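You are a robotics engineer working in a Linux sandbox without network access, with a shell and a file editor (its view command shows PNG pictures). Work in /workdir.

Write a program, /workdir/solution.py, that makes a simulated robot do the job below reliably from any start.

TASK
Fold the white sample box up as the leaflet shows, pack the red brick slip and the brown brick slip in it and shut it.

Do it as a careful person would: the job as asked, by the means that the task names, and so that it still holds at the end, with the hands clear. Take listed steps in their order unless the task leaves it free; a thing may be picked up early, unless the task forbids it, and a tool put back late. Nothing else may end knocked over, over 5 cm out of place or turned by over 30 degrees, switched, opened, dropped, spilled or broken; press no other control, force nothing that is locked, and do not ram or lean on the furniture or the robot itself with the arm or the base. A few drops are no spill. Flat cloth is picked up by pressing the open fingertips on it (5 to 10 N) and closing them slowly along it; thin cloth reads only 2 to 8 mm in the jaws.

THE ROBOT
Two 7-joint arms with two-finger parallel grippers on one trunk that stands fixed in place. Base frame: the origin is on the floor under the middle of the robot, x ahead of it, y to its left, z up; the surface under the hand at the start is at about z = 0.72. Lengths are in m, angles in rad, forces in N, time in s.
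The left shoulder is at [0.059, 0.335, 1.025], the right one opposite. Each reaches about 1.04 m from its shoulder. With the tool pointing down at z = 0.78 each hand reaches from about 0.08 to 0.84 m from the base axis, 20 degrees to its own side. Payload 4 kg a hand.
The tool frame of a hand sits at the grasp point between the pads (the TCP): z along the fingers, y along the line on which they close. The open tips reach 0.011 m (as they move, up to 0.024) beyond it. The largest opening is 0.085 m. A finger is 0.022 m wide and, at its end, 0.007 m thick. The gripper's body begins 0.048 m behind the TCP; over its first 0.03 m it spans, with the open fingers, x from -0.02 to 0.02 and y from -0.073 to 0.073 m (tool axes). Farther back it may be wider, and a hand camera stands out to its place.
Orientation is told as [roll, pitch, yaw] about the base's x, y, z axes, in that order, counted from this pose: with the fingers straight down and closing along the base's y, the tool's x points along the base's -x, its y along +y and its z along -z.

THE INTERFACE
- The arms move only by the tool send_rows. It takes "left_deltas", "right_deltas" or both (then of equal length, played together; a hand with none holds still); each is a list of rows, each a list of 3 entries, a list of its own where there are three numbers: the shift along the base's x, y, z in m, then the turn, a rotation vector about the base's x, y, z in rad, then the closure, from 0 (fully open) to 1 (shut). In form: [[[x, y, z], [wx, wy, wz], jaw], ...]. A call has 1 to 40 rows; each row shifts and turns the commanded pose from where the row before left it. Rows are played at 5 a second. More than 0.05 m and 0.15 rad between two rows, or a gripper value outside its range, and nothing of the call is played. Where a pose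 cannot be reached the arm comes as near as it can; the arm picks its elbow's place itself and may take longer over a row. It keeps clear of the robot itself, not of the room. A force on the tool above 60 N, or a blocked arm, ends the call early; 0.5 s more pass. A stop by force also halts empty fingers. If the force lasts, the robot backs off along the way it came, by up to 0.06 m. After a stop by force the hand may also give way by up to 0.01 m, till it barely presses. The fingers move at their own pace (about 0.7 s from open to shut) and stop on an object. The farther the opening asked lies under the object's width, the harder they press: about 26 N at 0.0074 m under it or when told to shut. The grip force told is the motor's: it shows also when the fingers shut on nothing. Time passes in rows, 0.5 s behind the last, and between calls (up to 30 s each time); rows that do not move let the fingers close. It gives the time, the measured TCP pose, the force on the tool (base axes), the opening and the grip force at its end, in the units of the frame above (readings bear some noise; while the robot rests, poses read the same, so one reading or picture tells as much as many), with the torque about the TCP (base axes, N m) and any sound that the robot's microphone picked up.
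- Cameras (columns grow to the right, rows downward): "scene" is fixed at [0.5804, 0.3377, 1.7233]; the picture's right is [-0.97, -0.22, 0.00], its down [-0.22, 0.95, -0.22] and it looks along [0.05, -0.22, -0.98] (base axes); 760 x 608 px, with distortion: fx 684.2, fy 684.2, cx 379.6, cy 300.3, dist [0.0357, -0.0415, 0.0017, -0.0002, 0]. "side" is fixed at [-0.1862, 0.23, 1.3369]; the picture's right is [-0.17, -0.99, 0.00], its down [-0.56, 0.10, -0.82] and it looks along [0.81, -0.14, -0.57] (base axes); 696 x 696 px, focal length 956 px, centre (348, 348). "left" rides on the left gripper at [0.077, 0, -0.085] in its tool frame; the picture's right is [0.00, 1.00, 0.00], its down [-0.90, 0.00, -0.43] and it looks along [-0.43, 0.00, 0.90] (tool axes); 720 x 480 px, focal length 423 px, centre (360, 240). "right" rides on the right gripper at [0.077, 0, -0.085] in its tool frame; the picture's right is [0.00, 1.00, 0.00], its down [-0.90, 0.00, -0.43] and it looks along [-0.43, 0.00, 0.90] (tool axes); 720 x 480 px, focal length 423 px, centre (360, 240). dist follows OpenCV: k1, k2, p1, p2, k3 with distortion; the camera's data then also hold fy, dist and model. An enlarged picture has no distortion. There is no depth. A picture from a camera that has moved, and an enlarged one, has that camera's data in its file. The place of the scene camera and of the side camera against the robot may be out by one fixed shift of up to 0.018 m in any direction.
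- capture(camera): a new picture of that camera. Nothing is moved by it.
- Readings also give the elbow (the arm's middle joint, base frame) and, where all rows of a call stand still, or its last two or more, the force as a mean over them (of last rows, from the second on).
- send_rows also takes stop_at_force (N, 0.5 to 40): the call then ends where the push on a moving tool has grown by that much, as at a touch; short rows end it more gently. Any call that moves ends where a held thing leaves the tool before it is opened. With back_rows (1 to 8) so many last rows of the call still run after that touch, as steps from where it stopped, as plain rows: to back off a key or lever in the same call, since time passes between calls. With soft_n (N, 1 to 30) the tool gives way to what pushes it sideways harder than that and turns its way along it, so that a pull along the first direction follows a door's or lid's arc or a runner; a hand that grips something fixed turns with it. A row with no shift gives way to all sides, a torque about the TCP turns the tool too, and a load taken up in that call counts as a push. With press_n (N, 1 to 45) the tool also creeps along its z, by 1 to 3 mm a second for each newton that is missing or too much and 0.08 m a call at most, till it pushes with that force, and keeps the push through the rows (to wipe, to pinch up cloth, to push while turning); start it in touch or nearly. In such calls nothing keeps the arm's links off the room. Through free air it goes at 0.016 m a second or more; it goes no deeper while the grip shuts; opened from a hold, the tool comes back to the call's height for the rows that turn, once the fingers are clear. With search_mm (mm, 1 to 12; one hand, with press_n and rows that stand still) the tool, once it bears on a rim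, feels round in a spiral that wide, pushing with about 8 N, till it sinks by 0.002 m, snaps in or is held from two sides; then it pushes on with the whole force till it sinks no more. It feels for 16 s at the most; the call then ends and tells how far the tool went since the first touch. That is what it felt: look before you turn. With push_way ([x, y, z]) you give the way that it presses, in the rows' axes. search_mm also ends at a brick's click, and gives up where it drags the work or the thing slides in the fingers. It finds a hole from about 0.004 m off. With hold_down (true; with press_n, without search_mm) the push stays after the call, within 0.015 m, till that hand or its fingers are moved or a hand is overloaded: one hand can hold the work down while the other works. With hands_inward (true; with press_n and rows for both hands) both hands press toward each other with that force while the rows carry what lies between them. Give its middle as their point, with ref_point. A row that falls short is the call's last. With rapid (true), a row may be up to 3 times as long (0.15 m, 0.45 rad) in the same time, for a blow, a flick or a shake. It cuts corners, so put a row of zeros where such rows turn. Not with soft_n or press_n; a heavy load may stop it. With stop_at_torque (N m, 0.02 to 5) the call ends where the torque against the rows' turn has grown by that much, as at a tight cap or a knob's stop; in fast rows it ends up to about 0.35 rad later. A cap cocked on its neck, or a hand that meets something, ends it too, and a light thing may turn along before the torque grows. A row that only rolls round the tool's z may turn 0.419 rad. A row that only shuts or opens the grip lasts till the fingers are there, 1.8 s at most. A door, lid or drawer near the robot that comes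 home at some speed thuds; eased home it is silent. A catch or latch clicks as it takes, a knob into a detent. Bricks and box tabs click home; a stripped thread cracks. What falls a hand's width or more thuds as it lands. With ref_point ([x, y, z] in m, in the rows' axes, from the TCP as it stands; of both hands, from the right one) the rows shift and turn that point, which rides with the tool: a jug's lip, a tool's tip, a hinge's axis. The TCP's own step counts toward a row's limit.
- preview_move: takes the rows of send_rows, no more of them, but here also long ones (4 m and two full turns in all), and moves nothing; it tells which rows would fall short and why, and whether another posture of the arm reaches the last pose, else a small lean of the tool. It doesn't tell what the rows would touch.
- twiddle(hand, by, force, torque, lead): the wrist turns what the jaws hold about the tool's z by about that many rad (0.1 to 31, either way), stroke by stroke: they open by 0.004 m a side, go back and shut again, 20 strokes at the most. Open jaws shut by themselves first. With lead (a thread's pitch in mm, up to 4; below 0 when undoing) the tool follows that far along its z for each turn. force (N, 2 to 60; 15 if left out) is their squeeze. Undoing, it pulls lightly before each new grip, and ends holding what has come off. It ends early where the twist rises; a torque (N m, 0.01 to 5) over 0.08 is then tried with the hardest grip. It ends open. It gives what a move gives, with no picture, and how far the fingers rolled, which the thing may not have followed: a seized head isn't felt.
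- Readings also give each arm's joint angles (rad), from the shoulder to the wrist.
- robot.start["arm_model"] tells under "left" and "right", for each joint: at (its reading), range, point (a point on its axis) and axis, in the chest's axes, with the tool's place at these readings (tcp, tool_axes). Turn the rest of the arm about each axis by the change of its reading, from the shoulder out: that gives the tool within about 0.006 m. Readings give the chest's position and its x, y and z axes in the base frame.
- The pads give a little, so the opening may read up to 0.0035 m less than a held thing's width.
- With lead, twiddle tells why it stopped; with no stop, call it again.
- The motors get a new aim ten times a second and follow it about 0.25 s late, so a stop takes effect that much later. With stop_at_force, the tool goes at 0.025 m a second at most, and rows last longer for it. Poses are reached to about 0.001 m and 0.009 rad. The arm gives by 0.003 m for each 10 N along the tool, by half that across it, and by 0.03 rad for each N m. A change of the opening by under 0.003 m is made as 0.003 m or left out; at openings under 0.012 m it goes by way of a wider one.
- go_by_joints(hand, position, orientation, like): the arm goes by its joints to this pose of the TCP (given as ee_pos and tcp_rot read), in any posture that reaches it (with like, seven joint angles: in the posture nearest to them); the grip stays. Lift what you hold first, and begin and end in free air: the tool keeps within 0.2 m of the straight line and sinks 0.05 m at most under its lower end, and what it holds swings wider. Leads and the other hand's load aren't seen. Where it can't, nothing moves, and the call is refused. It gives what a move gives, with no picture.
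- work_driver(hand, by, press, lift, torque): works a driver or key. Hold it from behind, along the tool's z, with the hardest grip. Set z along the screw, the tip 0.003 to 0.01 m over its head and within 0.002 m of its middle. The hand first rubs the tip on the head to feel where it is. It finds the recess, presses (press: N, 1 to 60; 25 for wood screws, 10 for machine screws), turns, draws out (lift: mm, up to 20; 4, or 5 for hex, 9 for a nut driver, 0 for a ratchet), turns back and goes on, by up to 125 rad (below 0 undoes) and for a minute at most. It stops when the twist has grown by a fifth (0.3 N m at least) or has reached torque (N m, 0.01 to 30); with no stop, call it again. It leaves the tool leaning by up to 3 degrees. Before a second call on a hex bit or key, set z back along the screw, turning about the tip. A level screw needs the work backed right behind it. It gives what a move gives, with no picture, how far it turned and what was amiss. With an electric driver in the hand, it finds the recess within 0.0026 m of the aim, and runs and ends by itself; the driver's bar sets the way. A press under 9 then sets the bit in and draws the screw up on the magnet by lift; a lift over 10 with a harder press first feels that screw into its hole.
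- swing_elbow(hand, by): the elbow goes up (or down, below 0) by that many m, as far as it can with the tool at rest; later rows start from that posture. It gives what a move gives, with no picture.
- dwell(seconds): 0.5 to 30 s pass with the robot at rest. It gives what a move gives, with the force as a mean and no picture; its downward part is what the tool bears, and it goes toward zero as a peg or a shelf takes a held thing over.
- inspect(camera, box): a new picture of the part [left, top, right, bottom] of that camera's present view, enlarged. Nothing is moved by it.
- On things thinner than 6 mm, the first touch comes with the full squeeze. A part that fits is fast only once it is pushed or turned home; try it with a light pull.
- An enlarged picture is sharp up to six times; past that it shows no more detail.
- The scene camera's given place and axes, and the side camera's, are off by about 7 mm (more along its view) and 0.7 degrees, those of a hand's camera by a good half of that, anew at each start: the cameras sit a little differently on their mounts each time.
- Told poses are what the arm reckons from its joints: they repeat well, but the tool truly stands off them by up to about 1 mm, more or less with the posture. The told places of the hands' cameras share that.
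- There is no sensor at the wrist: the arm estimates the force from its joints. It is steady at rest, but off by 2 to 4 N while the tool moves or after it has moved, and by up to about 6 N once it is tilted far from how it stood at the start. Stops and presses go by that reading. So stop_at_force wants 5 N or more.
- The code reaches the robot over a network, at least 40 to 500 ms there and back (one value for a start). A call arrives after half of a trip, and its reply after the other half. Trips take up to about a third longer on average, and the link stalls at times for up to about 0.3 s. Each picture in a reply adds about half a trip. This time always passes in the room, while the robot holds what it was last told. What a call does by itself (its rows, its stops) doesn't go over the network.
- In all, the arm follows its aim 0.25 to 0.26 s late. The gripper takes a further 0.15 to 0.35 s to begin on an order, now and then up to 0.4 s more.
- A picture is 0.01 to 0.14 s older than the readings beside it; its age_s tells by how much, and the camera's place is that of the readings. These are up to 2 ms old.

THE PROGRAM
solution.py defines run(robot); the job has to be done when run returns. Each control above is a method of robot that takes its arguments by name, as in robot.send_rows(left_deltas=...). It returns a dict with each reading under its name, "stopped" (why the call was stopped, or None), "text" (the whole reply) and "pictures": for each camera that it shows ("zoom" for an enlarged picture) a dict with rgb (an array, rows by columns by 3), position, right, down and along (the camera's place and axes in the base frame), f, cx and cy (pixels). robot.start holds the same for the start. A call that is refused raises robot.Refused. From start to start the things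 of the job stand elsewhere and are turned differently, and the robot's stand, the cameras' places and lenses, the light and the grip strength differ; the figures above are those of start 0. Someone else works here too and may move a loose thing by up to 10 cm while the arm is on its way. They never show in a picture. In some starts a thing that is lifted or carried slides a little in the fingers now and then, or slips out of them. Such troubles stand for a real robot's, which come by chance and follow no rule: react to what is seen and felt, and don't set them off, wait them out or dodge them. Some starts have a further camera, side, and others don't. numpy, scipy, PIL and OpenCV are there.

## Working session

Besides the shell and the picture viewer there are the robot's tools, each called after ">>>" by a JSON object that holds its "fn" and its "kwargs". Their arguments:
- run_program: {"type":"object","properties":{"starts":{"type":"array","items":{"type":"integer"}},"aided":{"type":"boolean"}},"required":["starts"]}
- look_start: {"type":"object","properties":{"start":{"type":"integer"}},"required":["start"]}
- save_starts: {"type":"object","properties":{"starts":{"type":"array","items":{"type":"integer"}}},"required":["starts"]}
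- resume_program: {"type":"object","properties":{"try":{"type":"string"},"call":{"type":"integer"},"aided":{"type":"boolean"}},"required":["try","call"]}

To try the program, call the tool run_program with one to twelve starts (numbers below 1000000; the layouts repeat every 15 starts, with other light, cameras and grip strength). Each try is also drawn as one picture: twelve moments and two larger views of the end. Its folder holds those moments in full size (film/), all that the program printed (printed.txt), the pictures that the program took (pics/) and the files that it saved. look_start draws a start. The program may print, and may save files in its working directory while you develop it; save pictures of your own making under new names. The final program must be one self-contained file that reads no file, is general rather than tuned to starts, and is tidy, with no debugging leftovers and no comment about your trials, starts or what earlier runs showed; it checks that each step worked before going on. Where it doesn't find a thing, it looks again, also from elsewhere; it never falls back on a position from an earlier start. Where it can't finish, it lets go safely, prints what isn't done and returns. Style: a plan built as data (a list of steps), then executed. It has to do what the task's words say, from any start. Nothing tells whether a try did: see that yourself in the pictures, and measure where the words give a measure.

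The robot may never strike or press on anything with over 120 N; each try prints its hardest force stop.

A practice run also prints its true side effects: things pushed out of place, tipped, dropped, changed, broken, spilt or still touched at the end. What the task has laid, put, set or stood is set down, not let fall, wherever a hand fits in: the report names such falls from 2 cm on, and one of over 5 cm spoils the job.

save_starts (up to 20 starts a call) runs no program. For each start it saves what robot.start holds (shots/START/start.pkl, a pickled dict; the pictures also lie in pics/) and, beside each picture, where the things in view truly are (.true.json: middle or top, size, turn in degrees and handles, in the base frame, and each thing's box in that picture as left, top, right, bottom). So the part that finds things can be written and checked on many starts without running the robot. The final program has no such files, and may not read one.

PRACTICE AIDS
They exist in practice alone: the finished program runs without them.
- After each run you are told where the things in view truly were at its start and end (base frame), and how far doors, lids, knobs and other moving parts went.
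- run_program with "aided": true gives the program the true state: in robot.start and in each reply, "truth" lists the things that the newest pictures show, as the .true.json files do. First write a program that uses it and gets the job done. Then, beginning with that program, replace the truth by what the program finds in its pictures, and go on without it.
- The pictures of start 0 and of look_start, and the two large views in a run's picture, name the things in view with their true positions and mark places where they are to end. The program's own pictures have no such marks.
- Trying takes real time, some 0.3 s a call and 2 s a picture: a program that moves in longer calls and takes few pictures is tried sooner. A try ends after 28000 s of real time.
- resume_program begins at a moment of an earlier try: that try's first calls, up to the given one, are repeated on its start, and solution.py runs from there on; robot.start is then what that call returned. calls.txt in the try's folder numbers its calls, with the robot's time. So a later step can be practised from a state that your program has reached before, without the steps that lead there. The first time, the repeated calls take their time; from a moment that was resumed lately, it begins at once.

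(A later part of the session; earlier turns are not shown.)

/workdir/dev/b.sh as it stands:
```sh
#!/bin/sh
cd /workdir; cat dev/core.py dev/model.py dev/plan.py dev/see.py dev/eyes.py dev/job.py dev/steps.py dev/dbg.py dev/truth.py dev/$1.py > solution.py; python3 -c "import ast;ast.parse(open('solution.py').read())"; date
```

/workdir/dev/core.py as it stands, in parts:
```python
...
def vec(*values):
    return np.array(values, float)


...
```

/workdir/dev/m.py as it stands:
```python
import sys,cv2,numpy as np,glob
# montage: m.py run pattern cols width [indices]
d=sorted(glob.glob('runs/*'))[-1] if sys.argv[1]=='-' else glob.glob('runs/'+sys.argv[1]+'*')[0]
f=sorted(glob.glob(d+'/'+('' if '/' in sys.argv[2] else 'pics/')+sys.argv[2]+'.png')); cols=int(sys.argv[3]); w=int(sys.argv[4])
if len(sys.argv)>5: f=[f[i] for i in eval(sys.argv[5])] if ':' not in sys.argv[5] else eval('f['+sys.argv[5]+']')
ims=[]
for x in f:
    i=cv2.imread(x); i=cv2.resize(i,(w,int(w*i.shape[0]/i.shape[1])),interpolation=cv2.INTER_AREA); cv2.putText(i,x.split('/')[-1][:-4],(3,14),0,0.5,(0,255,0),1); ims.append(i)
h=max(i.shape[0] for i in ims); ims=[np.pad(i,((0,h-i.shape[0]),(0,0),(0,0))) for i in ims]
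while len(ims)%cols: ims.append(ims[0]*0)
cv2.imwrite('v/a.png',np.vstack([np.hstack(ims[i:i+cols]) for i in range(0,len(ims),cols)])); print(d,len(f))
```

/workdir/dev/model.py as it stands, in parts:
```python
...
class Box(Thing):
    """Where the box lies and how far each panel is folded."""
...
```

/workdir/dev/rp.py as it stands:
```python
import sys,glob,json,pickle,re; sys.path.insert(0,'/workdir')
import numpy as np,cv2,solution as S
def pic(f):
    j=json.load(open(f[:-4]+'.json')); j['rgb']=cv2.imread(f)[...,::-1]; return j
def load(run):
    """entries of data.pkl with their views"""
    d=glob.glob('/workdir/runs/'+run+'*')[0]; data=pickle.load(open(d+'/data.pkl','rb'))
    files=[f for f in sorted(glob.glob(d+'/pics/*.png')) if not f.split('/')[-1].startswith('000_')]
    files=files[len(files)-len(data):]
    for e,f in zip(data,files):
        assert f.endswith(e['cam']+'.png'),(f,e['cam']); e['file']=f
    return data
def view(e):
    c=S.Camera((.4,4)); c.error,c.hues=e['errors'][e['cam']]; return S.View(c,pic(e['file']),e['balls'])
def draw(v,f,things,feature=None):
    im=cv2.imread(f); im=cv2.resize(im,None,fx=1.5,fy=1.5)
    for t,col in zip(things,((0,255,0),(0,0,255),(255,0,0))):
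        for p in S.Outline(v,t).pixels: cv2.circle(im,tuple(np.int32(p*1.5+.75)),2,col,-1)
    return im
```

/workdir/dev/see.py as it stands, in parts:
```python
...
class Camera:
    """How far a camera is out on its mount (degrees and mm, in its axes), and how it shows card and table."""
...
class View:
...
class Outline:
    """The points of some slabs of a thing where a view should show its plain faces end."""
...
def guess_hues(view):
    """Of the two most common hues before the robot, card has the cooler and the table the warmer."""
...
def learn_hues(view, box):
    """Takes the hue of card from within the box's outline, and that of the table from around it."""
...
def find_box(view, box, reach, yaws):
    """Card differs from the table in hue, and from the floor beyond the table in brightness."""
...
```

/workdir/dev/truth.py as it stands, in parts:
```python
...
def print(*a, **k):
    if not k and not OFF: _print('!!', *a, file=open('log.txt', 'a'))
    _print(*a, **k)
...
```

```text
truly, at the end (base frame, m): white sample box middle [0.457, -0.033, 0.721], turned -38.0 degrees; red brick slip middle [0.432, -0.005, 0.733], turned 53.0 degrees; white sample box inside top [0.458, -0.031, 0.723], turned -38.0 degrees; brown brick slip middle [0.487, -0.046, 0.733], turned -127.0 degrees; white sample box wall top middle [0.414, -0.089, 0.761], turned to 86.7 degrees (shut 90.0, open 0.0); white sample box front wall middle [0.412, -0.091, 0.741], turned to 89.2 degrees (shut 90.0, open 0.0); white sample box inner wall middle [0.416, -0.086, 0.742], turned to 92.2 degrees (shut 90.0, open 0.0); white sample box left front ear middle [0.369, -0.054, 0.741], turned to 89.5 degrees (shut 90.0, open 0.0); white sample box lid flap middle [0.419, -0.083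, 0.74], turned to 88.2 degrees (shut 90.0, open 0.0); white sample box lid middle [0.46, -0.029, 0.758], turned to 92.1 degrees (shut 90.0, open 0.0); white sample box right front ear middle [0.46, -0.124, 0.741], turned to 89.5 degrees (shut 90.0, open 0.0); white sample box left back ear middle [0.454, 0.06, 0.741], turned to 89.6 degrees (shut 90.0, open 0.0); white sample box left lid wing middle [0.398, 0.017, 0.743], turned to 90.7 degrees (shut 90.0, open 0.0); white sample box left side middle [0.393, 0.017, 0.741], turned to 89.2 degrees (shut 90.0, open 0.0); white sample box back wall middle [0.503, 0.026, 0.741], turned to 90.2 degrees (shut 90.0, open 0.0); white sample box right lid wing middle [0.52, -0.077, 0.743], turned to 92.7 degrees (shut 90.0, open 0.0)
truly, parts that move: white sample box left back ear turns from 90 (shut) to 0 (open) degrees: 0 at the start, -68.6 to 161.3 on the way, 89.6 at the end; white sample box left side turns from 90 (shut) to 0 (open) degrees: 0 at the start, 0 to 158.9 on the way, 89.2 at the end; white sample box right front ear turns from 90 (shut) to 0 (open) degrees: 0 at the start, -78.9 to 149 on the way, 89.5 at the end; white sample box left lid wing turns from 90 (shut) to 0 (open) degrees: 0 at the start, 0 to 172 on the way, 90.7 at the end; white sample box left front ear turns from 90 (shut) to 0 (open) degrees: 0 at the start, -68.6 to 156.8 on the way, 89.5 at the end; white sample box back wall turns from 90 (shut) to 0 (open) degrees: -0 at the start, -0.7 to 90.6 on the way, 90.2 at the end; white sample box inner wall turns from 90 (shut) to 0 (open) degrees: 0 at the start, 0 to 123.5 on the way, 92.2 at the end; white sample box right side turns from 90 (shut) to 0 (open) degrees: 0 at the start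, 0 to 161.4 on the way, 89.1 at the end
The box is packed and shut.

start 3080: the program ran to its end; ended at 70 s after 32 calls; force stops 0; side effects: none; picture: runs/082_start3080/film.png
truly, at the start (base frame, m): white sample box middle [0.547, 0.174, 0.721], turned -63.0 degrees; red brick slip middle [0.359, 0.036, 0.73], turned 14.0 degrees; white sample box inside top [0.548, 0.175, 0.723], turned -63.0 degrees; brown brick slip middle [0.58, -0.096, 0.73], turned -95.0 degrees; white sample box left back ear middle [0.583, 0.306, 0.721], turned to 0.0 degrees (shut 90.0, open 0.0); white sample box left side middle [0.5, 0.264, 0.721], turned to 0.0 degrees (shut 90.0, open 0.0); white sample box left lid wing middle [0.668, 0.34, 0.721], turned to 0.0 degrees (shut 90.0, open 0.0); white sample box back wall middle [0.63, 0.217, 0.721], turned to -0.0 degrees (shut 90.0, open 0.0); white sample box lid middle [0.708, 0.258, 0.721], turned to 0.0 degrees (shut 90.0, open 0.0); white sample box left front ear middle [0.416, 0.22, 0.721], turned to 0.0 degrees (shut 90.0, open 0.0); white sample box front wall middle [0.463, 0.131, 0.721], turned to -0.0 degrees (shut 90.0, open 0.0); white sample box lid flap middle [0.783, 0.297, 0.721], turned to 0.0 degrees (shut 90.0, open 0.0); white sample box right back ear middle [0.676, 0.127, 0.721], turned to 0.0 degrees (shut 90.0, open 0.0); white sample box wall top middle [0.443, 0.12, 0.721], turned to 0.0 degrees (shut 90.0, open 0.0); white sample box right lid wing middle [0.753, 0.178, 0.721], turned to 0.0 degrees (shut 90.0, open 0.0); white sample box right side middle [0.593, 0.084, 0.721], turned to 0.0 degrees (shut 90.0, open 0.0)
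truly, at the end (base frame, m): white sample box middle [0.547, 0.174, 0.721], turned -63.0 degrees; red brick slip middle [0.359, 0.036, 0.73], turned 14.0 degrees; white sample box inside top [0.548, 0.175, 0.723], turned -63.0 degrees; brown brick slip middle [0.58, -0.096, 0.73], turned -95.0 degrees; white sample box right front ear middle [0.509, 0.041, 0.721], turned to 0.0 degrees (shut 90.0, open 0.0); white sample box left lid wing middle [0.668, 0.34, 0.721], turned to 0.0 degrees (shut 90.0, open 0.0); white sample box right side middle [0.593, 0.084, 0.721], turned to 0.0 degrees (shut 90.0, open 0.0); white sample box left back ear middle [0.583, 0.306, 0.721], turned to 0.0 degrees (shut 90.0, open 0.0); white sample box lid middle [0.708, 0.258, 0.721], turned to 0.0 degrees (shut 90.0, open 0.0); white sample box back wall middle [0.63, 0.217, 0.721], turned to -0.0 degrees (shut 90.0, open 0.0); white sample box front wall middle [0.463, 0.131, 0.721], turned to -0.0 degrees (shut 90.0, open 0.0); white sample box wall top middle [0.443, 0.12, 0.721], turned to 0.0 degrees (shut 90.0, open 0.0); white sample box inner wall middle [0.423, 0.11, 0.721], turned to 0.0 degrees (shut 90.0, open 0.0); white sample box right back ear middle [0.676, 0.127, 0.721], turned to 0.0 degrees (shut 90.0, open 0.0); white sample box left side middle [0.5, 0.264, 0.721], turned to 0.0 degrees (shut 90.0, open 0.0); white sample box lid flap middle [0.783, 0.297, 0.721], turned to 0.0 degrees (shut 90.0, open 0.0)
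truly, parts that move: white sample box left back ear turns from 90 (shut) to 0 (open) degrees: 0 at the start, 0 to 0 on the way, 0 at the end; white sample box left side turns from 90 (shut) to 0 (open) degrees: 0 at the start, 0 to 0 on the way, 0 at the end; white sample box left lid wing turns from 90 (shut) to 0 (open) degrees: 0 at the start, 0 to 0 on the way, 0 at the end; white sample box back wall turns from 90 (shut) to 0 (open) degrees: -0 at the start, -0 to -0 on the way, -0 at the end; white sample box lid turns from 90 (shut) to 0 (open) degrees: 0 at the start, 0 to 0 on the way, 0 at the end; white sample box left front ear turns from 90 (shut) to 0 (open) degrees: 0 at the start, 0 to 0 on the way, 0 at the end; white sample box front wall turns from 90 (shut) to 0 (open) degrees: -0 at the start, -0 to -0 on the way, -0 at the end; white sample box lid flap turns from 90 (shut) to 0 (open) degrees: 0 at the start, 0 to 0 on the way, 0 at the end
find the things: operands could not be broadcast together with shapes (0,3) (0,0) 
find the things: operands could not be broadcast together with shapes (0,3) (0,0) 
find the things: operands could not be broadcast together with shapes (0,3) (0,0) 
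find the things: operands could not be broadcast together with shapes (0,3) (0,0) 
find the things: operands could not be broadcast together with shapes (0,3) (0,0) 
Not done: fold the left side up; fold the right side up; fold the right back ear in; fold the right front ear in; fold the left front ear in; fold the left back ear in; crease the front; roll the front over the ears and lock it; pack the red slip; push the red slip aside; pack the brown slip; bring the lid within reach; fold the right lid wing up; fold the left lid wing up; fold the lid flap up; have the red slip in the box; have the brown slip in the box; crease the back wall; shut the lid

start 3112: the program ran to its end; ended at 623 s after 268 calls; force stops 0; side effects: none; picture: runs/082_start3112/film.png
truly, at the start (base frame, m): white sample box middle [0.568, 0.129, 0.721], turned -18.0 degrees; red brick slip middle [0.374, 0.018, 0.73], turned 18.0 degrees; white sample box inside top [0.568, 0.13, 0.723], turned -18.0 degrees; brown brick slip middle [0.508, -0.111, 0.73], turned 176.0 degrees; white sample box back wall middle [0.596, 0.218, 0.721], turned to -0.0 degrees (shut 90.0, open 0.0); white sample box lid middle [0.623, 0.302, 0.721], turned to 0.0 degrees (shut 90.0, open 0.0); white sample box left back ear middle [0.5, 0.248, 0.721], turned to 0.0 degrees (shut 90.0, open 0.0); white sample box left lid wing middle [0.536, 0.332, 0.721], turned to 0.0 degrees (shut 90.0, open 0.0); white sample box right back ear middle [0.692, 0.187, 0.721], turned to 0.0 degrees (shut 90.0, open 0.0); white sample box right lid wing middle [0.711, 0.277, 0.721], turned to 0.0 degrees (shut 90.0, open 0.0); white sample box left side middle [0.471, 0.159, 0.721], turned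 to 0.0 degrees (shut 90.0, open 0.0); white sample box lid flap middle [0.648, 0.382, 0.721], turned to 0.0 degrees (shut 90.0, open 0.0); white sample box right side middle [0.664, 0.098, 0.721], turned to 0.0 degrees (shut 90.0, open 0.0); white sample box front wall middle [0.539, 0.039, 0.721], turned to -0.0 degrees (shut 90.0, open 0.0); white sample box left front ear middle [0.443, 0.069, 0.721], turned to 0.0 degrees (shut 90.0, open 0.0); white sample box wall top middle [0.532, 0.017, 0.721], turned to 0.0 degrees (shut 90.0, open 0.0)
truly, at the end (base frame, m): white sample box middle [0.404, 0.086, 0.721], turned -56.0 degrees; red brick slip middle [0.388, 0.119, 0.733], turned 34.0 degrees; white sample box inside top [0.405, 0.087, 0.723], turned -56.0 degrees; brown brick slip middle [0.427, 0.064, 0.733], turned -146.0 degrees; white sample box wall top middle [0.345, 0.046, 0.761], turned to 88.6 degrees (shut 90.0, open 0.0); white sample box lid flap middle [0.352, 0.051, 0.745], turned to 85.8 degrees (shut 90.0, open 0.0); white sample box right front ear middle [0.378, -0.001, 0.741], turned to 89.5 degrees (shut 90.0, open 0.0); white sample box front wall middle [0.342, 0.044, 0.741], turned to 89.2 degrees (shut 90.0, open 0.0); white sample box inner wall middle [0.348, 0.048, 0.741], turned to 90.4 degrees (shut 90.0, open 0.0); white sample box lid middle [0.41, 0.09, 0.76], turned to 93.4 degrees (shut 90.0, open 0.0); white sample box left back ear middle [0.429, 0.175, 0.741], turned to 89.2 degrees (shut 90.0, open 0.0); white sample box left front ear middle [0.313, 0.094, 0.741], turned to 89.5 degrees (shut 90.0, open 0.0); white sample box right lid wing middle [0.451, 0.026, 0.746], turned to 92.3 degrees (shut 90.0, open 0.0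); white sample box right side middle [0.45, 0.019, 0.741], turned to 89.6 degrees (shut 90.0, open 0.0); white sample box back wall middle [0.466, 0.128, 0.741], turned to 86.7 degrees (shut 90.0, open 0.0); white sample box left lid wing middle [0.365, 0.152, 0.746], turned to 90.7 degrees (shut 90.0, open 0.0)
truly, parts that move: white sample box back wall turns from 90 (shut) to 0 (open) degrees: -0 at the start, -0.8 to 90.7 on the way, 86.7 at the end; white sample box lid turns from 90 (shut) to 0 (open) degrees: 0 at the start, -0.4 to 93.4 on the way, 93.4 at the end; white sample box left back ear turns from 90 (shut) to 0 (open) degrees: 0 at the start, -73.3 to 162.9 on the way, 89.2 at the end; white sample box left lid wing turns from 90 (shut) to 0 (open) degrees: 0 at the start, 0 to 172 on the way, 90.7 at the end; white sample box right back ear turns from 90 (shut) to 0 (open) degrees: 0 at the start, -59.3 to 161.5 on the way, 89.2 at the end; white sample box right lid wing turns from 90 (shut) to 0 (open) degrees: 0 at the start, 0 to 172 on the way, 92.3 at the end; white sample box left side turns from 90 (shut) to 0 (open) degrees: 0 at the start, 0 to 160.7 on the way, 89.6 at the end; white sample box lid flap turns from 90 (shut) to 0 (open) degrees: 0 at the start, 0 to 129.3 on the way, 85.8 at the end
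The box is packed and shut.

start 3128: the program ran to its end; ended at 526 s after 256 calls; force stops 0; side effects: none; picture: runs/082_start3128/film.png
truly, at the start (base frame, m): white sample box middle [0.598, 0.118, 0.721], turned -68.0 degrees; red brick slip middle [0.431, 0.007, 0.73], turned -78.0 degrees; white sample box inside top [0.6, 0.119, 0.723], turned -68.0 degrees; brown brick slip middle [0.524, -0.139, 0.73], turned -172.0 degrees; white sample box left front ear middle [0.473, 0.177, 0.721], turned to 0.0 degrees (shut 90.0, open 0.0); white sample box left side middle [0.561, 0.212, 0.721], turned to 0.0 degrees (shut 90.0, open 0.0); white sample box front wall middle [0.511, 0.084, 0.721], turned to -0.0 degrees (shut 90.0, open 0.0); white sample box wall top middle [0.49, 0.075, 0.721], turned to 0.0 degrees (shut 90.0, open 0.0); white sample box left back ear middle [0.648, 0.246, 0.721], turned to 0.0 degrees (shut 90.0, open 0.0); white sample box inner wall middle [0.469, 0.067, 0.721], turned to 0.0 degrees (shut 90.0, open 0.0); white sample box back wall middle [0.686, 0.153, 0.721], turned to -0.0 degrees (shut 90.0, open 0.0); white sample box right front ear middle [0.547, -0.01, 0.721], turned to 0.0 degrees (shut 90.0, open 0.0); white sample box right side middle [0.635, 0.024, 0.721], turned to 0.0 degrees (shut 90.0, open 0.0); white sample box left lid wing middle [0.737, 0.271, 0.721], turned to 0.0 degrees (shut 90.0, open 0.0); white sample box lid middle [0.768, 0.185, 0.721], turned to 0.0 degrees (shut 90.0, open 0.0); white sample box right back ear middle [0.722, 0.058, 0.721], turned to 0.0 degrees (shut 90.0, open 0.0)
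truly, at the end (base frame, m): white sample box middle [0.451, -0.034, 0.721], turned -40.0 degrees; red brick slip middle [0.428, -0.008, 0.733], turned 50.0 degrees; white sample box inside top [0.452, -0.033, 0.723], turned -40.0 degrees; brown brick slip middle [0.478, -0.049, 0.733], turned -130.0 degrees; white sample box wall top middle [0.405, -0.089, 0.761], turned to 86.6 degrees (shut 90.0, open 0.0); white sample box front wall middle [0.403, -0.091, 0.741], turned to 89.2 degrees (shut 90.0, open 0.0); white sample box inner wall middle [0.408, -0.086, 0.742], turned to 92.4 degrees (shut 90.0, open 0.0); white sample box lid flap middle [0.41, -0.083, 0.74], turned to 88.0 degrees (shut 90.0, open 0.0); white sample box left front ear middle [0.361, -0.052, 0.741], turned to 89.5 degrees (shut 90.0, open 0.0); white sample box lid middle [0.454, -0.03, 0.758], turned to 92.2 degrees (shut 90.0, open 0.0); white sample box right front ear middle [0.45, -0.125, 0.741], turned to 89.5 degrees (shut 90.0, open 0.0); white sample box left back ear middle [0.45, 0.059, 0.741], turned to 89.5 degrees (shut 90.0, open 0.0); white sample box left lid wing middle [0.393, 0.018, 0.743], turned to 89.2 degrees (shut 90.0, open 0.0); white sample box left side middle [0.388, 0.018, 0.741], turned to 89.2 degrees (shut 90.0, open 0.0); white sample box back wall middle [0.498, 0.023, 0.741], turned to 90.0 degrees (shut 90.0, open 0.0); white sample box right lid wing middle [0.511, -0.081, 0.743], turned to 92.1 degrees (shut 90.0, open 0.0)
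truly, parts that move: white sample box left front ear turns from 90 (shut) to 0 (open) degrees: 0 at the start, -77.7 to 148.2 on the way, 89.5 at the end; white sample box left side turns from 90 (shut) to 0 (open) degrees: 0 at the start, 0 to 161.1 on the way, 89.2 at the end; white sample box front wall turns from 90 (shut) to 0 (open) degrees: -0 at the start, -0.2 to 90.8 on the way, 89.2 at the end; white sample box wall top turns from 90 (shut) to 0 (open) degrees: 0 at the start, 0 to 90.6 on the way, 86.6 at the end; white sample box left back ear turns from 90 (shut) to 0 (open) degrees: 0 at the start, -77.7 to 158 on the way, 89.5 at the end; white sample box inner wall turns from 90 (shut) to 0 (open) degrees: 0 at the start, 0 to 124.1 on the way, 92.4 at the end; white sample box back wall turns from 90 (shut) to 0 (open) degrees: -0 at the start, -0.8 to 90.6 on the way, 90 at the end; white sample box right front ear turns from 90 (shut) to 0 (open) degrees: 0 at the start, -78.9 to 154.2 on the way, 89.5 at the end
The box is packed and shut.

start 3144: the program ran to its end; ended at 561 s after 266 calls; force stops 0; side effects: none; picture: runs/082_start3144/film.png
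truly, at the start (base frame, m): white sample box middle [0.61, 0.088, 0.721], turned -47.0 degrees; red brick slip middle [0.414, -0.013, 0.73], turned -154.0 degrees; white sample box inside top [0.611, 0.089, 0.723], turned -47.0 degrees; brown brick slip middle [0.532, -0.107, 0.73], turned 170.0 degrees; white sample box left side middle [0.54, 0.162, 0.721], turned to 0.0 degrees (shut 90.0, open 0.0); white sample box right front ear middle [0.61, -0.05, 0.721], turned to 0.0 degrees (shut 90.0, open 0.0); white sample box inner wall middle [0.509, -0.007, 0.721], turned to 0.0 degrees (shut 90.0, open 0.0); white sample box left back ear middle [0.608, 0.225, 0.721], turned to 0.0 degrees (shut 90.0, open 0.0); white sample box left front ear middle [0.472, 0.096, 0.721], turned to 0.0 degrees (shut 90.0, open 0.0); white sample box wall top middle [0.525, 0.008, 0.721], turned to 0.0 degrees (shut 90.0, open 0.0); white sample box front wall middle [0.542, 0.024, 0.721], turned to -0.0 degrees (shut 90.0, open 0.0); white sample box back wall middle [0.678, 0.153, 0.721], turned to -0.0 degrees (shut 90.0, open 0.0); white sample box left lid wing middle [0.681, 0.282, 0.721], turned to 0.0 degrees (shut 90.0, open 0.0); white sample box right side middle [0.679, 0.015, 0.721], turned to 0.0 degrees (shut 90.0, open 0.0); white sample box lid middle [0.742, 0.213, 0.721], turned to 0.0 degrees (shut 90.0, open 0.0); white sample box right back ear middle [0.747, 0.079, 0.721], turned to 0.0 degrees (shut 90.0, open 0.0)
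truly, at the end (base frame, m): white sample box middle [0.411, 0.044, 0.721], turned -60.0 degrees; red brick slip middle [0.395, 0.077, 0.733], turned -151.0 degrees; white sample box inside top [0.412, 0.044, 0.723], turned -60.0 degrees; brown brick slip middle [0.431, 0.019, 0.733], turned -150.0 degrees; white sample box wall top middle [0.35, 0.008, 0.761], turned to 89.3 degrees (shut 90.0, open 0.0); white sample box right front ear middle [0.379, -0.042, 0.741], turned to 89.5 degrees (shut 90.0, open 0.0); white sample box lid flap middle [0.357, 0.012, 0.746], turned to 86.2 degrees (shut 90.0, open 0.0); white sample box front wall middle [0.347, 0.006, 0.741], turned to 89.2 degrees (shut 90.0, open 0.0); white sample box inner wall middle [0.353, 0.01, 0.741], turned to 89.6 degrees (shut 90.0, open 0.0); white sample box left back ear middle [0.442, 0.131, 0.741], turned to 89.2 degrees (shut 90.0, open 0.0); white sample box lid middle [0.417, 0.047, 0.761], turned to 92.9 degrees (shut 90.0, open 0.0); white sample box right lid wing middle [0.454, -0.02, 0.746], turned to 91.5 degrees (shut 90.0, open 0.0); white sample box right side middle [0.452, -0.027, 0.741], turned to 89.6 degrees (shut 90.0, open 0.0); white sample box left front ear middle [0.321, 0.057, 0.741], turned to 89.5 degrees (shut 90.0, open 0.0); white sample box left lid wing middle [0.376, 0.112, 0.746], turned to 90.1 degrees (shut 90.0, open 0.0); white sample box back wall middle [0.476, 0.082, 0.741], turned to 86.7 degrees (shut 90.0, open 0.0)
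truly, parts that move: white sample box left side turns from 90 (shut) to 0 (open) degrees: 0 at the start, 0 to 160.7 on the way, 89.6 at the end; white sample box right front ear turns from 90 (shut) to 0 (open) degrees: 0 at the start, -76.5 to 154.1 on the way, 89.5 at the end; white sample box inner wall turns from 90 (shut) to 0 (open) degrees: 0 at the start, 0 to 124.8 on the way, 89.6 at the end; white sample box left back ear turns from 90 (shut) to 0 (open) degrees: 0 at the start, -75.8 to 162 on the way, 89.2 at the end; white sample box left front ear turns from 90 (shut) to 0 (open) degrees: 0 at the start, -75.8 to 151.8 on the way, 89.5 at the end; white sample box wall top turns from 90 (shut) to 0 (open) degrees: 0 at the start, 0 to 94.4 on the way, 89.3 at the end; white sample box front wall turns from 90 (shut) to 0 (open) degrees: -0 at the start, -0.1 to 90.7 on the way, 89.2 at the end; white sample box back wall turns from 90 (shut) to 0 (open) degrees: -0 at the start, -0.7 to 90.7 on the way, 86.7 at the end
The box is packed and shut.

start 3160: the program ran to its end; ended at 494 s after 239 calls; force stops 0; side effects: none; picture: runs/082_start3160/film.png
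truly, at the start (base frame, m): white sample box middle [0.546, 0.098, 0.721], turned -67.0 degrees; red brick slip middle [0.396, -0.067, 0.73], turned 7.0 degrees; white sample box inside top [0.548, 0.099, 0.723], turned -67.0 degrees; brown brick slip middle [0.563, -0.154, 0.73], turned 163.0 degrees; white sample box left side middle [0.506, 0.191, 0.721], turned to 0.0 degrees (shut 90.0, open 0.0); white sample box left back ear middle [0.592, 0.227, 0.721], turned to 0.0 degrees (shut 90.0, open 0.0); white sample box left front ear middle [0.419, 0.153, 0.721], turned to 0.0 degrees (shut 90.0, open 0.0); white sample box right front ear middle [0.499, -0.032, 0.721], turned to 0.0 degrees (shut 90.0, open 0.0); white sample box back wall middle [0.632, 0.135, 0.721], turned to -0.0 degrees (shut 90.0, open 0.0); white sample box front wall middle [0.46, 0.061, 0.721], turned to -0.0 degrees (shut 90.0, open 0.0); white sample box right side middle [0.586, 0.005, 0.721], turned to 0.0 degrees (shut 90.0, open 0.0); white sample box wall top middle [0.439, 0.052, 0.721], turned to 0.0 degrees (shut 90.0, open 0.0); white sample box left lid wing middle [0.68, 0.255, 0.721], turned to 0.0 degrees (shut 90.0, open 0.0); white sample box inner wall middle [0.418, 0.043, 0.721], turned to 0.0 degrees (shut 90.0, open 0.0); white sample box lid middle [0.714, 0.17, 0.721], turned to 0.0 degrees (shut 90.0, open 0.0); leaflet middle [0.86, -0.036, 0.853], turned -127.0 degrees
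truly, at the end (base frame, m): white sample box middle [0.396, 0.015, 0.721], turned -57.0 degrees; red brick slip middle [0.387, 0.05, 0.733], turned 33.0 degrees; white sample box inside top [0.398, 0.016, 0.723], turned -57.0 degrees; brown brick slip middle [0.419, -0.008, 0.733], turned -147.0 degrees; white sample box right lid wing middle [0.44, -0.048, 0.743], turned to 91.1 degrees (shut 90.0, open 0.0); white sample box right side middle [0.44, -0.054, 0.741], turned to 89.3 degrees (shut 90.0, open 0.0); white sample box left back ear middle [0.424, 0.103, 0.741], turned to 89.5 degrees (shut 90.0, open 0.0); white sample box right back ear middle [0.488, 0.003, 0.741], turned to 89.5 degrees (shut 90.0, open 0.0); white sample box lid middle [0.401, 0.018, 0.757], turned to 92.9 degrees (shut 90.0, open 0.0); white sample box back wall middle [0.459, 0.055, 0.741], turned to 89.8 degrees (shut 90.0, open 0.0); white sample box left lid wing middle [0.358, 0.082, 0.743], turned to 89.6 degrees (shut 90.0, open 0.0); white sample box left side middle [0.352, 0.084, 0.741], turned to 89.3 degrees (shut 90.0, open 0.0); white sample box right front ear middle [0.367, -0.072, 0.741], turned to 89.5 degrees (shut 90.0, open 0.0); white sample box wall top middle [0.336, -0.023, 0.761], turned to 87.4 degrees (shut 90.0, open 0.0); white sample box inner wall middle [0.34, -0.021, 0.742], turned to 91.6 degrees (shut 90.0, open 0.0); white sample box lid flap middle [0.343, -0.019, 0.739], turned to 87.3 degrees (shut 90.0, open 0.0)
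truly, parts that move: white sample box left side turns from 90 (shut) to 0 (open) degrees: 0 at the start, 0 to 160.7 on the way, 89.3 at the end; white sample box left back ear turns from 90 (shut) to 0 (open) degrees: 0 at the start, -73.3 to 165.3 on the way, 89.5 at the end; white sample box left front ear turns from 90 (shut) to 0 (open) degrees: 0 at the start, -73.3 to 150.8 on the way, 89.5 at the end; white sample box right front ear turns from 90 (shut) to 0 (open) degrees: 0 at the start, -78.9 to 150.4 on the way, 89.5 at the end; white sample box back wall turns from 90 (shut) to 0 (open) degrees: -0 at the start, -0.8 to 90.6 on the way, 89.8 at the end; white sample box front wall turns from 90 (shut) to 0 (open) degrees: -0 at the start, -0.1 to 90.8 on the way, 89.2 at the end; white sample box right side turns from 90 (shut) to 0 (open) degrees: 0 at the start, 0 to 161.4 on the way, 89.3 at the end; white sample box wall top turns from 90 (shut) to 0 (open) degrees: 0 at the start, 0 to 92.5 on the way, 87.4 at the end
The box is packed and shut.

start 3192: the program ran to its end; ended at 544 s after 258 calls; force stops 0; side effects: none; picture: runs/082_start3192/film.png
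truly, at the start (base frame, m): white sample box middle [0.619, 0.152, 0.721], turned -42.0 degrees; red brick slip middle [0.398, -0.061, 0.73], turned 126.0 degrees; white sample box inside top [0.62, 0.153, 0.723], turned -42.0 degrees; brown brick slip middle [0.542, -0.137, 0.73], turned -84.0 degrees; white sample box right front ear middle [0.632, 0.014, 0.721], turned to 0.0 degrees (shut 90.0, open 0.0); white sample box inner wall middle [0.527, 0.048, 0.721], turned to 0.0 degrees (shut 90.0, open 0.0); white sample box left side middle [0.543, 0.219, 0.721], turned to 0.0 degrees (shut 90.0, open 0.0); white sample box wall top middle [0.542, 0.065, 0.721], turned to 0.0 degrees (shut 90.0, open 0.0); white sample box left front ear middle [0.481, 0.148, 0.721], turned to 0.0 degrees (shut 90.0, open 0.0); white sample box front wall middle [0.557, 0.082, 0.721], turned to -0.0 degrees (shut 90.0, open 0.0); white sample box left back ear middle [0.605, 0.288, 0.721], turned to 0.0 degrees (shut 90.0, open 0.0); leaflet middle [0.824, -0.151, 0.853], turned -122.0 degrees; white sample box back wall middle [0.681, 0.222, 0.721], turned to -0.0 degrees (shut 90.0, open 0.0); white sample box right side middle [0.695, 0.085, 0.721], turned to 0.0 degrees (shut 90.0, open 0.0); white sample box left lid wing middle [0.673, 0.351, 0.721], turned to 0.0 degrees (shut 90.0, open 0.0); white sample box lid middle [0.74, 0.288, 0.721], turned to 0.0 degrees (shut 90.0, open 0.0)
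truly, at the end (base frame, m): white sample box middle [0.473, -0.024, 0.721], turned -39.0 degrees; red brick slip middle [0.449, 0.006, 0.733], turned 51.0 degrees; white sample box inside top [0.474, -0.023, 0.723], turned -39.0 degrees; brown brick slip middle [0.502, -0.037, 0.733], turned -129.0 degrees; white sample box wall top middle [0.428, -0.08, 0.761], turned to 88.5 degrees (shut 90.0, open 0.0); white sample box lid flap middle [0.433, -0.073, 0.745], turned to 86.0 degrees (shut 90.0, open 0.0); white sample box front wall middle [0.426, -0.082, 0.741], turned to 89.2 degrees (shut 90.0, open 0.0); white sample box inner wall middle [0.43, -0.077, 0.741], turned to 90.5 degrees (shut 90.0, open 0.0); white sample box left front ear middle [0.383, -0.044, 0.741], turned to 89.5 degrees (shut 90.0, open 0.0); white sample box lid middle [0.477, -0.019, 0.761], turned to 93.2 degrees (shut 90.0, open 0.0); white sample box right front ear middle [0.473, -0.116, 0.741], turned to 89.5 degrees (shut 90.0, open 0.0); white sample box left back ear middle [0.471, 0.068, 0.741], turned to 89.2 degrees (shut 90.0, open 0.0); white sample box left lid wing middle [0.416, 0.028, 0.746], turned to 89.4 degrees (shut 90.0, open 0.0); white sample box left side middle [0.409, 0.027, 0.741], turned to 89.4 degrees (shut 90.0, open 0.0); white sample box right lid wing middle [0.535, -0.069, 0.746], turned to 92.5 degrees (shut 90.0, open 0.0); white sample box back wall middle [0.52, 0.034, 0.741], turned to 86.7 degrees (shut 90.0, open 0.0)
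truly, parts that move: white sample box right front ear turns from 90 (shut) to 0 (open) degrees: 0 at the start, -68.6 to 151.4 on the way, 89.5 at the end; white sample box inner wall turns from 90 (shut) to 0 (open) degrees: 0 at the start, 0 to 124.7 on the way, 90.5 at the end; white sample box left side turns from 90 (shut) to 0 (open) degrees: 0 at the start, 0 to 156.6 on the way, 89.4 at the end; white sample box wall top turns from 90 (shut) to 0 (open) degrees: 0 at the start, 0 to 93.4 on the way, 88.5 at the end; white sample box left front ear turns from 90 (shut) to 0 (open) degrees: 0 at the start, -60.8 to 156.3 on the way, 89.5 at the end; white sample box front wall turns from 90 (shut) to 0 (open) degrees: -0 at the start, -0.1 to 90.7 on the way, 89.2 at the end; white sample box left back ear turns from 90 (shut) to 0 (open) degrees: 0 at the start, -60.8 to 163 on the way, 89.2 at the end; white sample box back wall turns from 90 (shut) to 0 (open) degrees: -0 at the start, -0.8 to 90.6 on the way, 86.7 at the end
The box is packed and shut.

start 3208: the program ran to its end; ended at 552 s after 248 calls; force stops 0; side effects: none; picture: runs/082_start3208/film.png
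truly, at the start (base frame, m): white sample box middle [0.587, 0.051, 0.721], turned -97.0 degrees; red brick slip middle [0.362, 0.084, 0.73], turned -149.0 degrees; white sample box inside top [0.589, 0.051, 0.723], turned -97.0 degrees; brown brick slip middle [0.397, -0.133, 0.73], turned -75.0 degrees; white sample box left front ear middle [0.506, 0.163, 0.721], turned to 0.0 degrees (shut 90.0, open 0.0); white sample box left side middle [0.6, 0.151, 0.721], turned to 0.0 degrees (shut 90.0, open 0.0); leaflet middle [0.73, -0.286, 0.853], turned -164.0 degrees; white sample box right side middle [0.574, -0.05, 0.721], turned to 0.0 degrees (shut 90.0, open 0.0); white sample box right front ear middle [0.48, -0.037, 0.721], turned to 0.0 degrees (shut 90.0, open 0.0); white sample box left back ear middle [0.692, 0.139, 0.721], turned to 0.0 degrees (shut 90.0, open 0.0); white sample box right back ear middle [0.666, -0.061, 0.721], turned to 0.0 degrees (shut 90.0, open 0.0); white sample box front wall middle [0.494, 0.063, 0.721], turned to -0.0 degrees (shut 90.0, open 0.0); white sample box wall top middle [0.471, 0.066, 0.721], turned to 0.0 degrees (shut 90.0, open 0.0); white sample box inner wall middle [0.449, 0.069, 0.721], turned to 0.0 degrees (shut 90.0, open 0.0); white sample box back wall middle [0.68, 0.039, 0.721], turned to -0.0 degrees (shut 90.0, open 0.0); white sample box left lid wing middle [0.782, 0.118, 0.721], turned to 0.0 degrees (shut 90.0, open 0.0)
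truly, at the end (base frame, m): white sample box middle [0.411, 0.083, 0.721], turned -93.0 degrees; red brick slip middle [0.416, 0.119, 0.733], turned 176.0 degrees; white sample box inside top [0.413, 0.083, 0.723], turned -93.0 degrees; brown brick slip middle [0.416, 0.052, 0.733], turned -3.0 degrees; white sample box right lid wing middle [0.41, 0.006, 0.743], turned to 91.1 degrees (shut 90.0, open 0.0); white sample box right side middle [0.407, 0.001, 0.741], turned to 89.2 degrees (shut 90.0, open 0.0); white sample box left back ear middle [0.485, 0.139, 0.741], turned to 89.7 degrees (shut 90.0, open 0.0); white sample box right back ear middle [0.479, 0.02, 0.741], turned to 89.7 degrees (shut 90.0, open 0.0); white sample box lid middle [0.416, 0.083, 0.758], turned to 91.7 degrees (shut 90.0, open 0.0); white sample box right front ear middle [0.337, 0.029, 0.741], turned to 89.5 degrees (shut 90.0, open 0.0); white sample box left lid wing middle [0.418, 0.16, 0.743], turned to 90.6 degrees (shut 90.0, open 0.0); white sample box wall top middle [0.34, 0.087, 0.761], turned to 86.9 degrees (shut 90.0, open 0.0); white sample box left side middle [0.415, 0.165, 0.741], turned to 89.2 degrees (shut 90.0, open 0.0); white sample box back wall middle [0.485, 0.079, 0.741], turned to 90.4 degrees (shut 90.0, open 0.0); white sample box inner wall middle [0.344, 0.087, 0.742], turned to 92.0 degrees (shut 90.0, open 0.0); white sample box lid flap middle [0.347, 0.087, 0.74], turned to 88.6 degrees (shut 90.0, open 0.0)
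truly, parts that move: white sample box left front ear turns from 90 (shut) to 0 (open) degrees: 0 at the start, -78.7 to 153.3 on the way, 89.5 at the end; white sample box left side turns from 90 (shut) to 0 (open) degrees: 0 at the start, 0 to 161.2 on the way, 89.2 at the end; white sample box right side turns from 90 (shut) to 0 (open) degrees: 0 at the start, 0 to 160.9 on the way, 89.2 at the end; white sample box right front ear turns from 90 (shut) to 0 (open) degrees: 0 at the start, -76.9 to 153.4 on the way, 89.5 at the end; white sample box left back ear turns from 90 (shut) to 0 (open) degrees: 0 at the start, -78.7 to 155.8 on the way, 89.7 at the end; white sample box right back ear turns from 90 (shut) to 0 (open) degrees: 0 at the start, -76.8 to 156.2 on the way, 89.7 at the end; white sample box front wall turns from 90 (shut) to 0 (open) degrees: -0 at the start, -0.1 to 90.8 on the way, 89.2 at the end; white sample box wall top turns from 90 (shut) to 0 (open) degrees: 0 at the start, 0 to 90.8 on the way, 86.9 at the end
The box is packed and shut.
```

```bash
cd /workdir; ls runs/082_start3080/pics/*.png | xargs -n1 basename | tr '\n' ' '; python3 dev/m.py 082_start3080 '0*' 4 480 "0:12"
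```

```text
000_left.png 000_right.png 000_scene.png 000_side.png 004_scene.png 008_left.png 009_right.png 013_scene.png 015_left.png 017_right.png 021_scene.png 024_left.png 025_right.png 029_scene.png 032_left.png 033_right.png 037_scene.png 040_left.png 041_right.png runs/082_start3080 12
```

View /workdir/v/a.png

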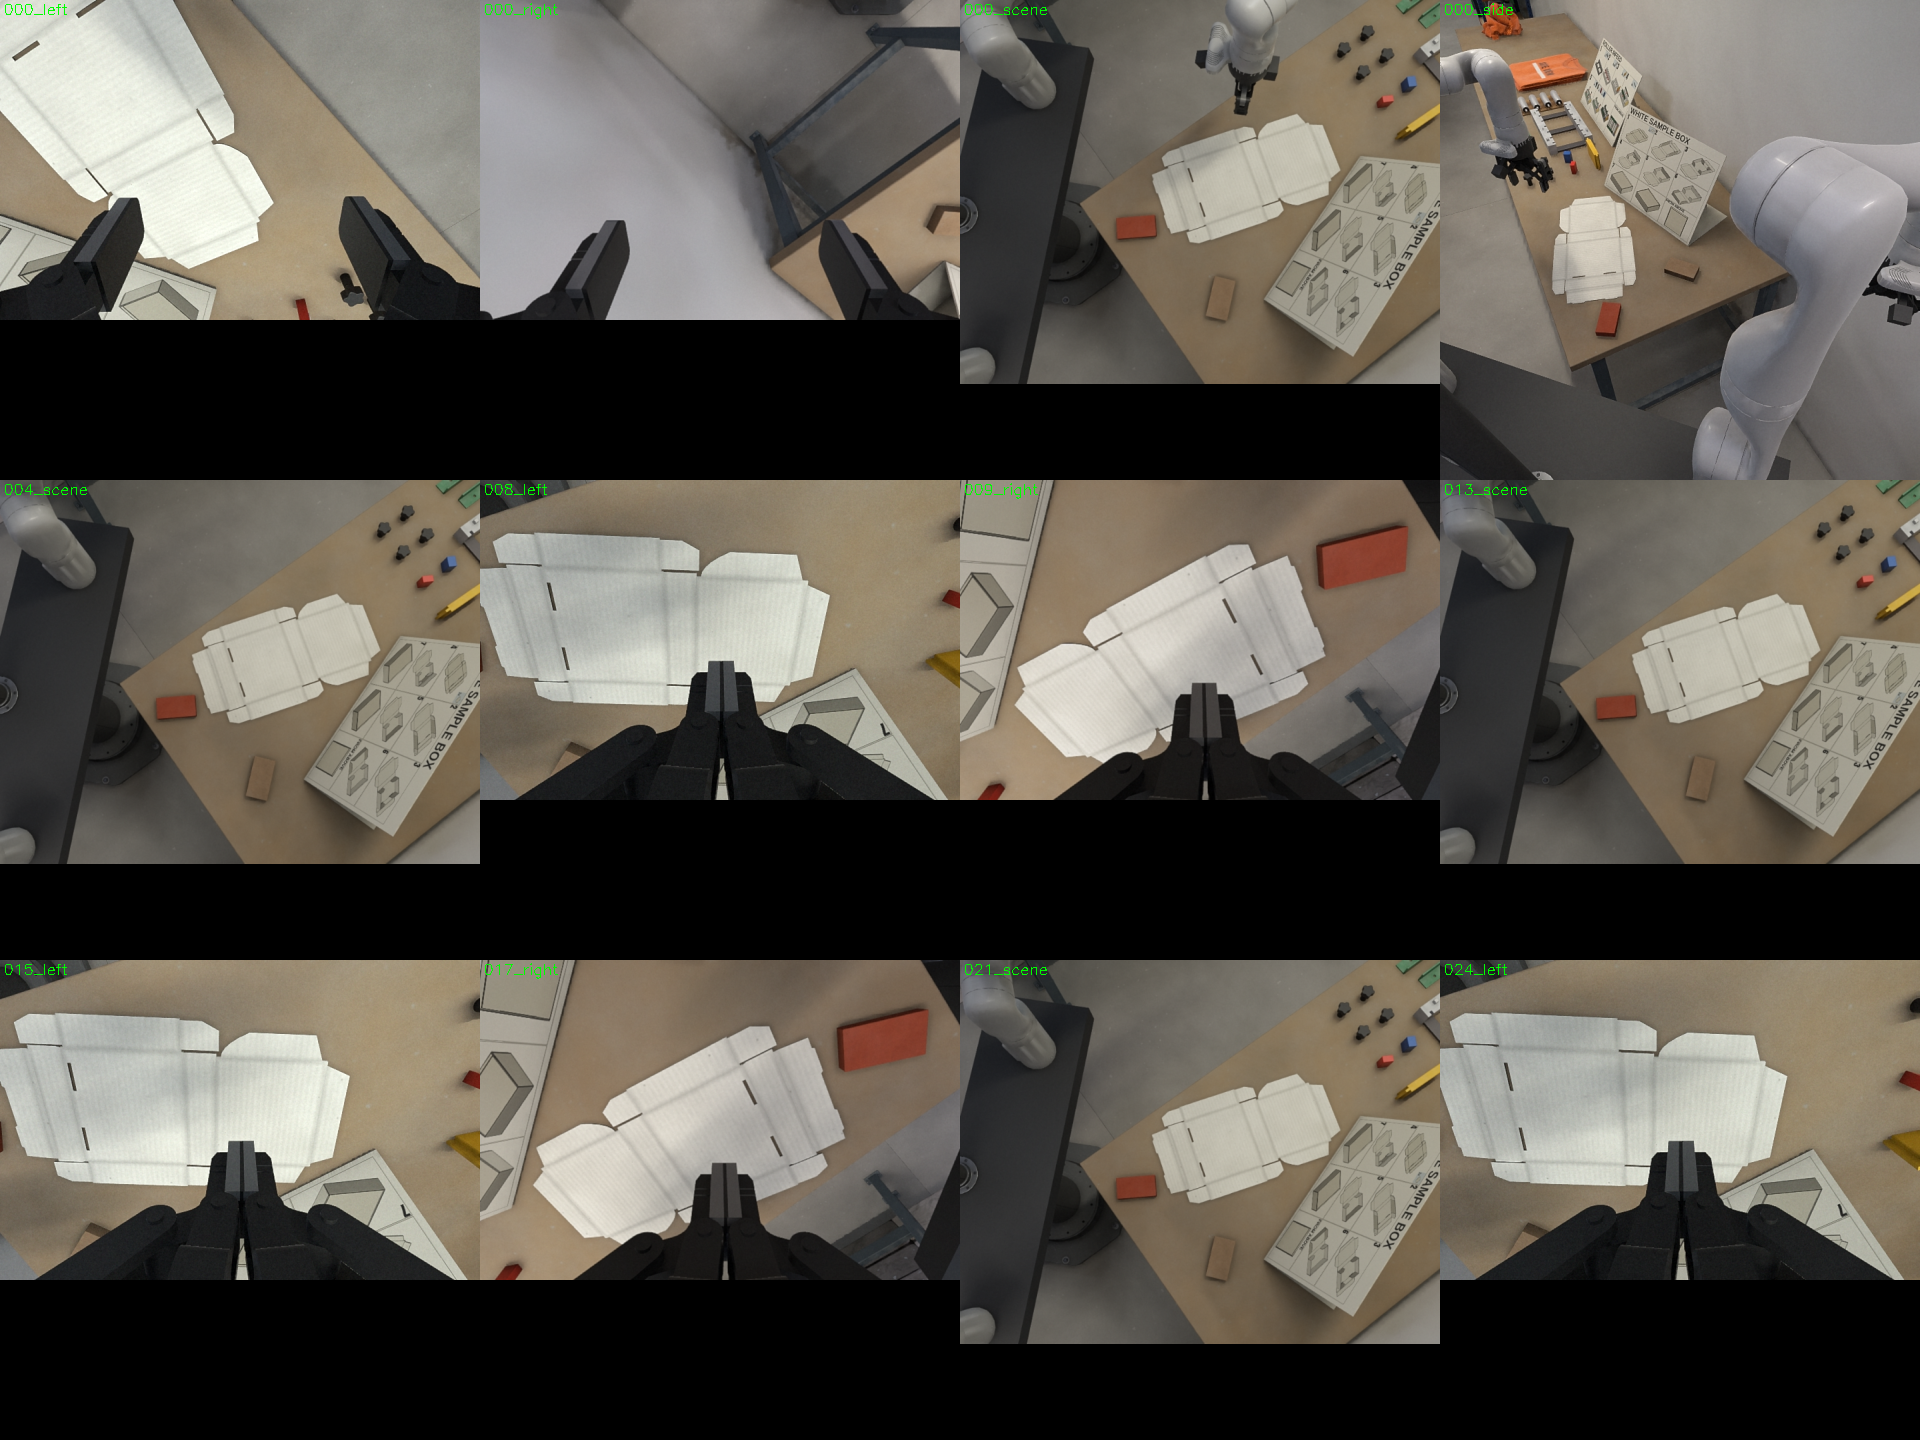

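```bash
cd /workdir; head -12 runs/082_start3080/calls.txt | cut -c1-200; cat runs/082_start3080/pics/009_right.json; echo; cat runs/082_start3080/pics/008_left.json; echo; cat > /tmp/t.py <<'E'
import sys; sys.path.insert(0,'/workdir/dev')
from rp import *
d='/workdir/runs/082_start3080/pics/'
cams={k:S.Camera((0.4,4) if k in S.HANDS else (0.7,14)) for k in ('scene','side','left','right')}
def V(n):
    v=S.View(cams[n.split('_')[1]],pic(d+n+'.png'))
    if v.camera.hues is None: S.guess_hues(v)
    print(n,v.camera.hues, np.isnan(v.hue).mean())
    return v
wide=V('004_scene'); score,rough=S.find_box(wide,S.Box(S.vec(550,50,S.TABLE),0),350,range(-180,180,6)); S.learn_hues(wide,rough); print(score,rough.origin,rough.yaw,wide.camera.hues)
views=[V('008_left'),V('009_right')]
for v in views:
    s,b=S.find_box(v,rough,130,range(-30,31,6)); print(s,b.origin,b.yaw,len(S.Outline(v,b).flat))
E
OMP_NUM_THREADS=1 python3 /tmp/t.py
```

```text
1 2.6 s swing_elbow
2 6.5 s send_rows
3 6.9 s capture
4 15.9 s send_rows
5 18.1 s swing_elbow
6 18.6 s capture
7 19.3 s capture
8 21.6 s send_rows
9 24.9 s send_rows
10 25.4 s capture
11 30.4 s send_rows
12 30.8 s capture
{"position": [0.5425, -0.0111, 1.0641], "right": [-1.0, 0.0044, 0.0011], "down": [0.0044, 0.9018, 0.4321], "along": [0.001, 0.4321, -0.9018], "f": 423.2, "cx": 360.0, "cy": 240.0, "age_s": 0.087}
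{"position": [0.5941, 0.382, 1.0633], "right": [0.866, 0.5, 0.0002], "down": [0.4506, -0.7808, 0.4328], "along": [0.2166, -0.3747, -0.9015], "f": 423.2, "cx": 360.0, "cy": 240.0, "age_s": 0.085}
004_scene [np.float32(0.10136676), np.float32(0.36359835)] 0.002837171052631579
0.6884127 [555. 180. 720.] -62.0 (np.float32(0.0977148), np.float32(0.3619488))
008_left [np.float32(0.019802183), np.float32(0.2840207)] 0.04970486111111111
009_right [np.float32(0.06764208), np.float32(0.32417965)] 0.05074074074074074
0.55202895 [545.  177.5 720. ] -62.0 191
0.6971599 [545. 185. 720.] -63.0 221
```

```bash
cd /workdir; dev/b.sh e2
```

```text
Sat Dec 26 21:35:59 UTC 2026
```

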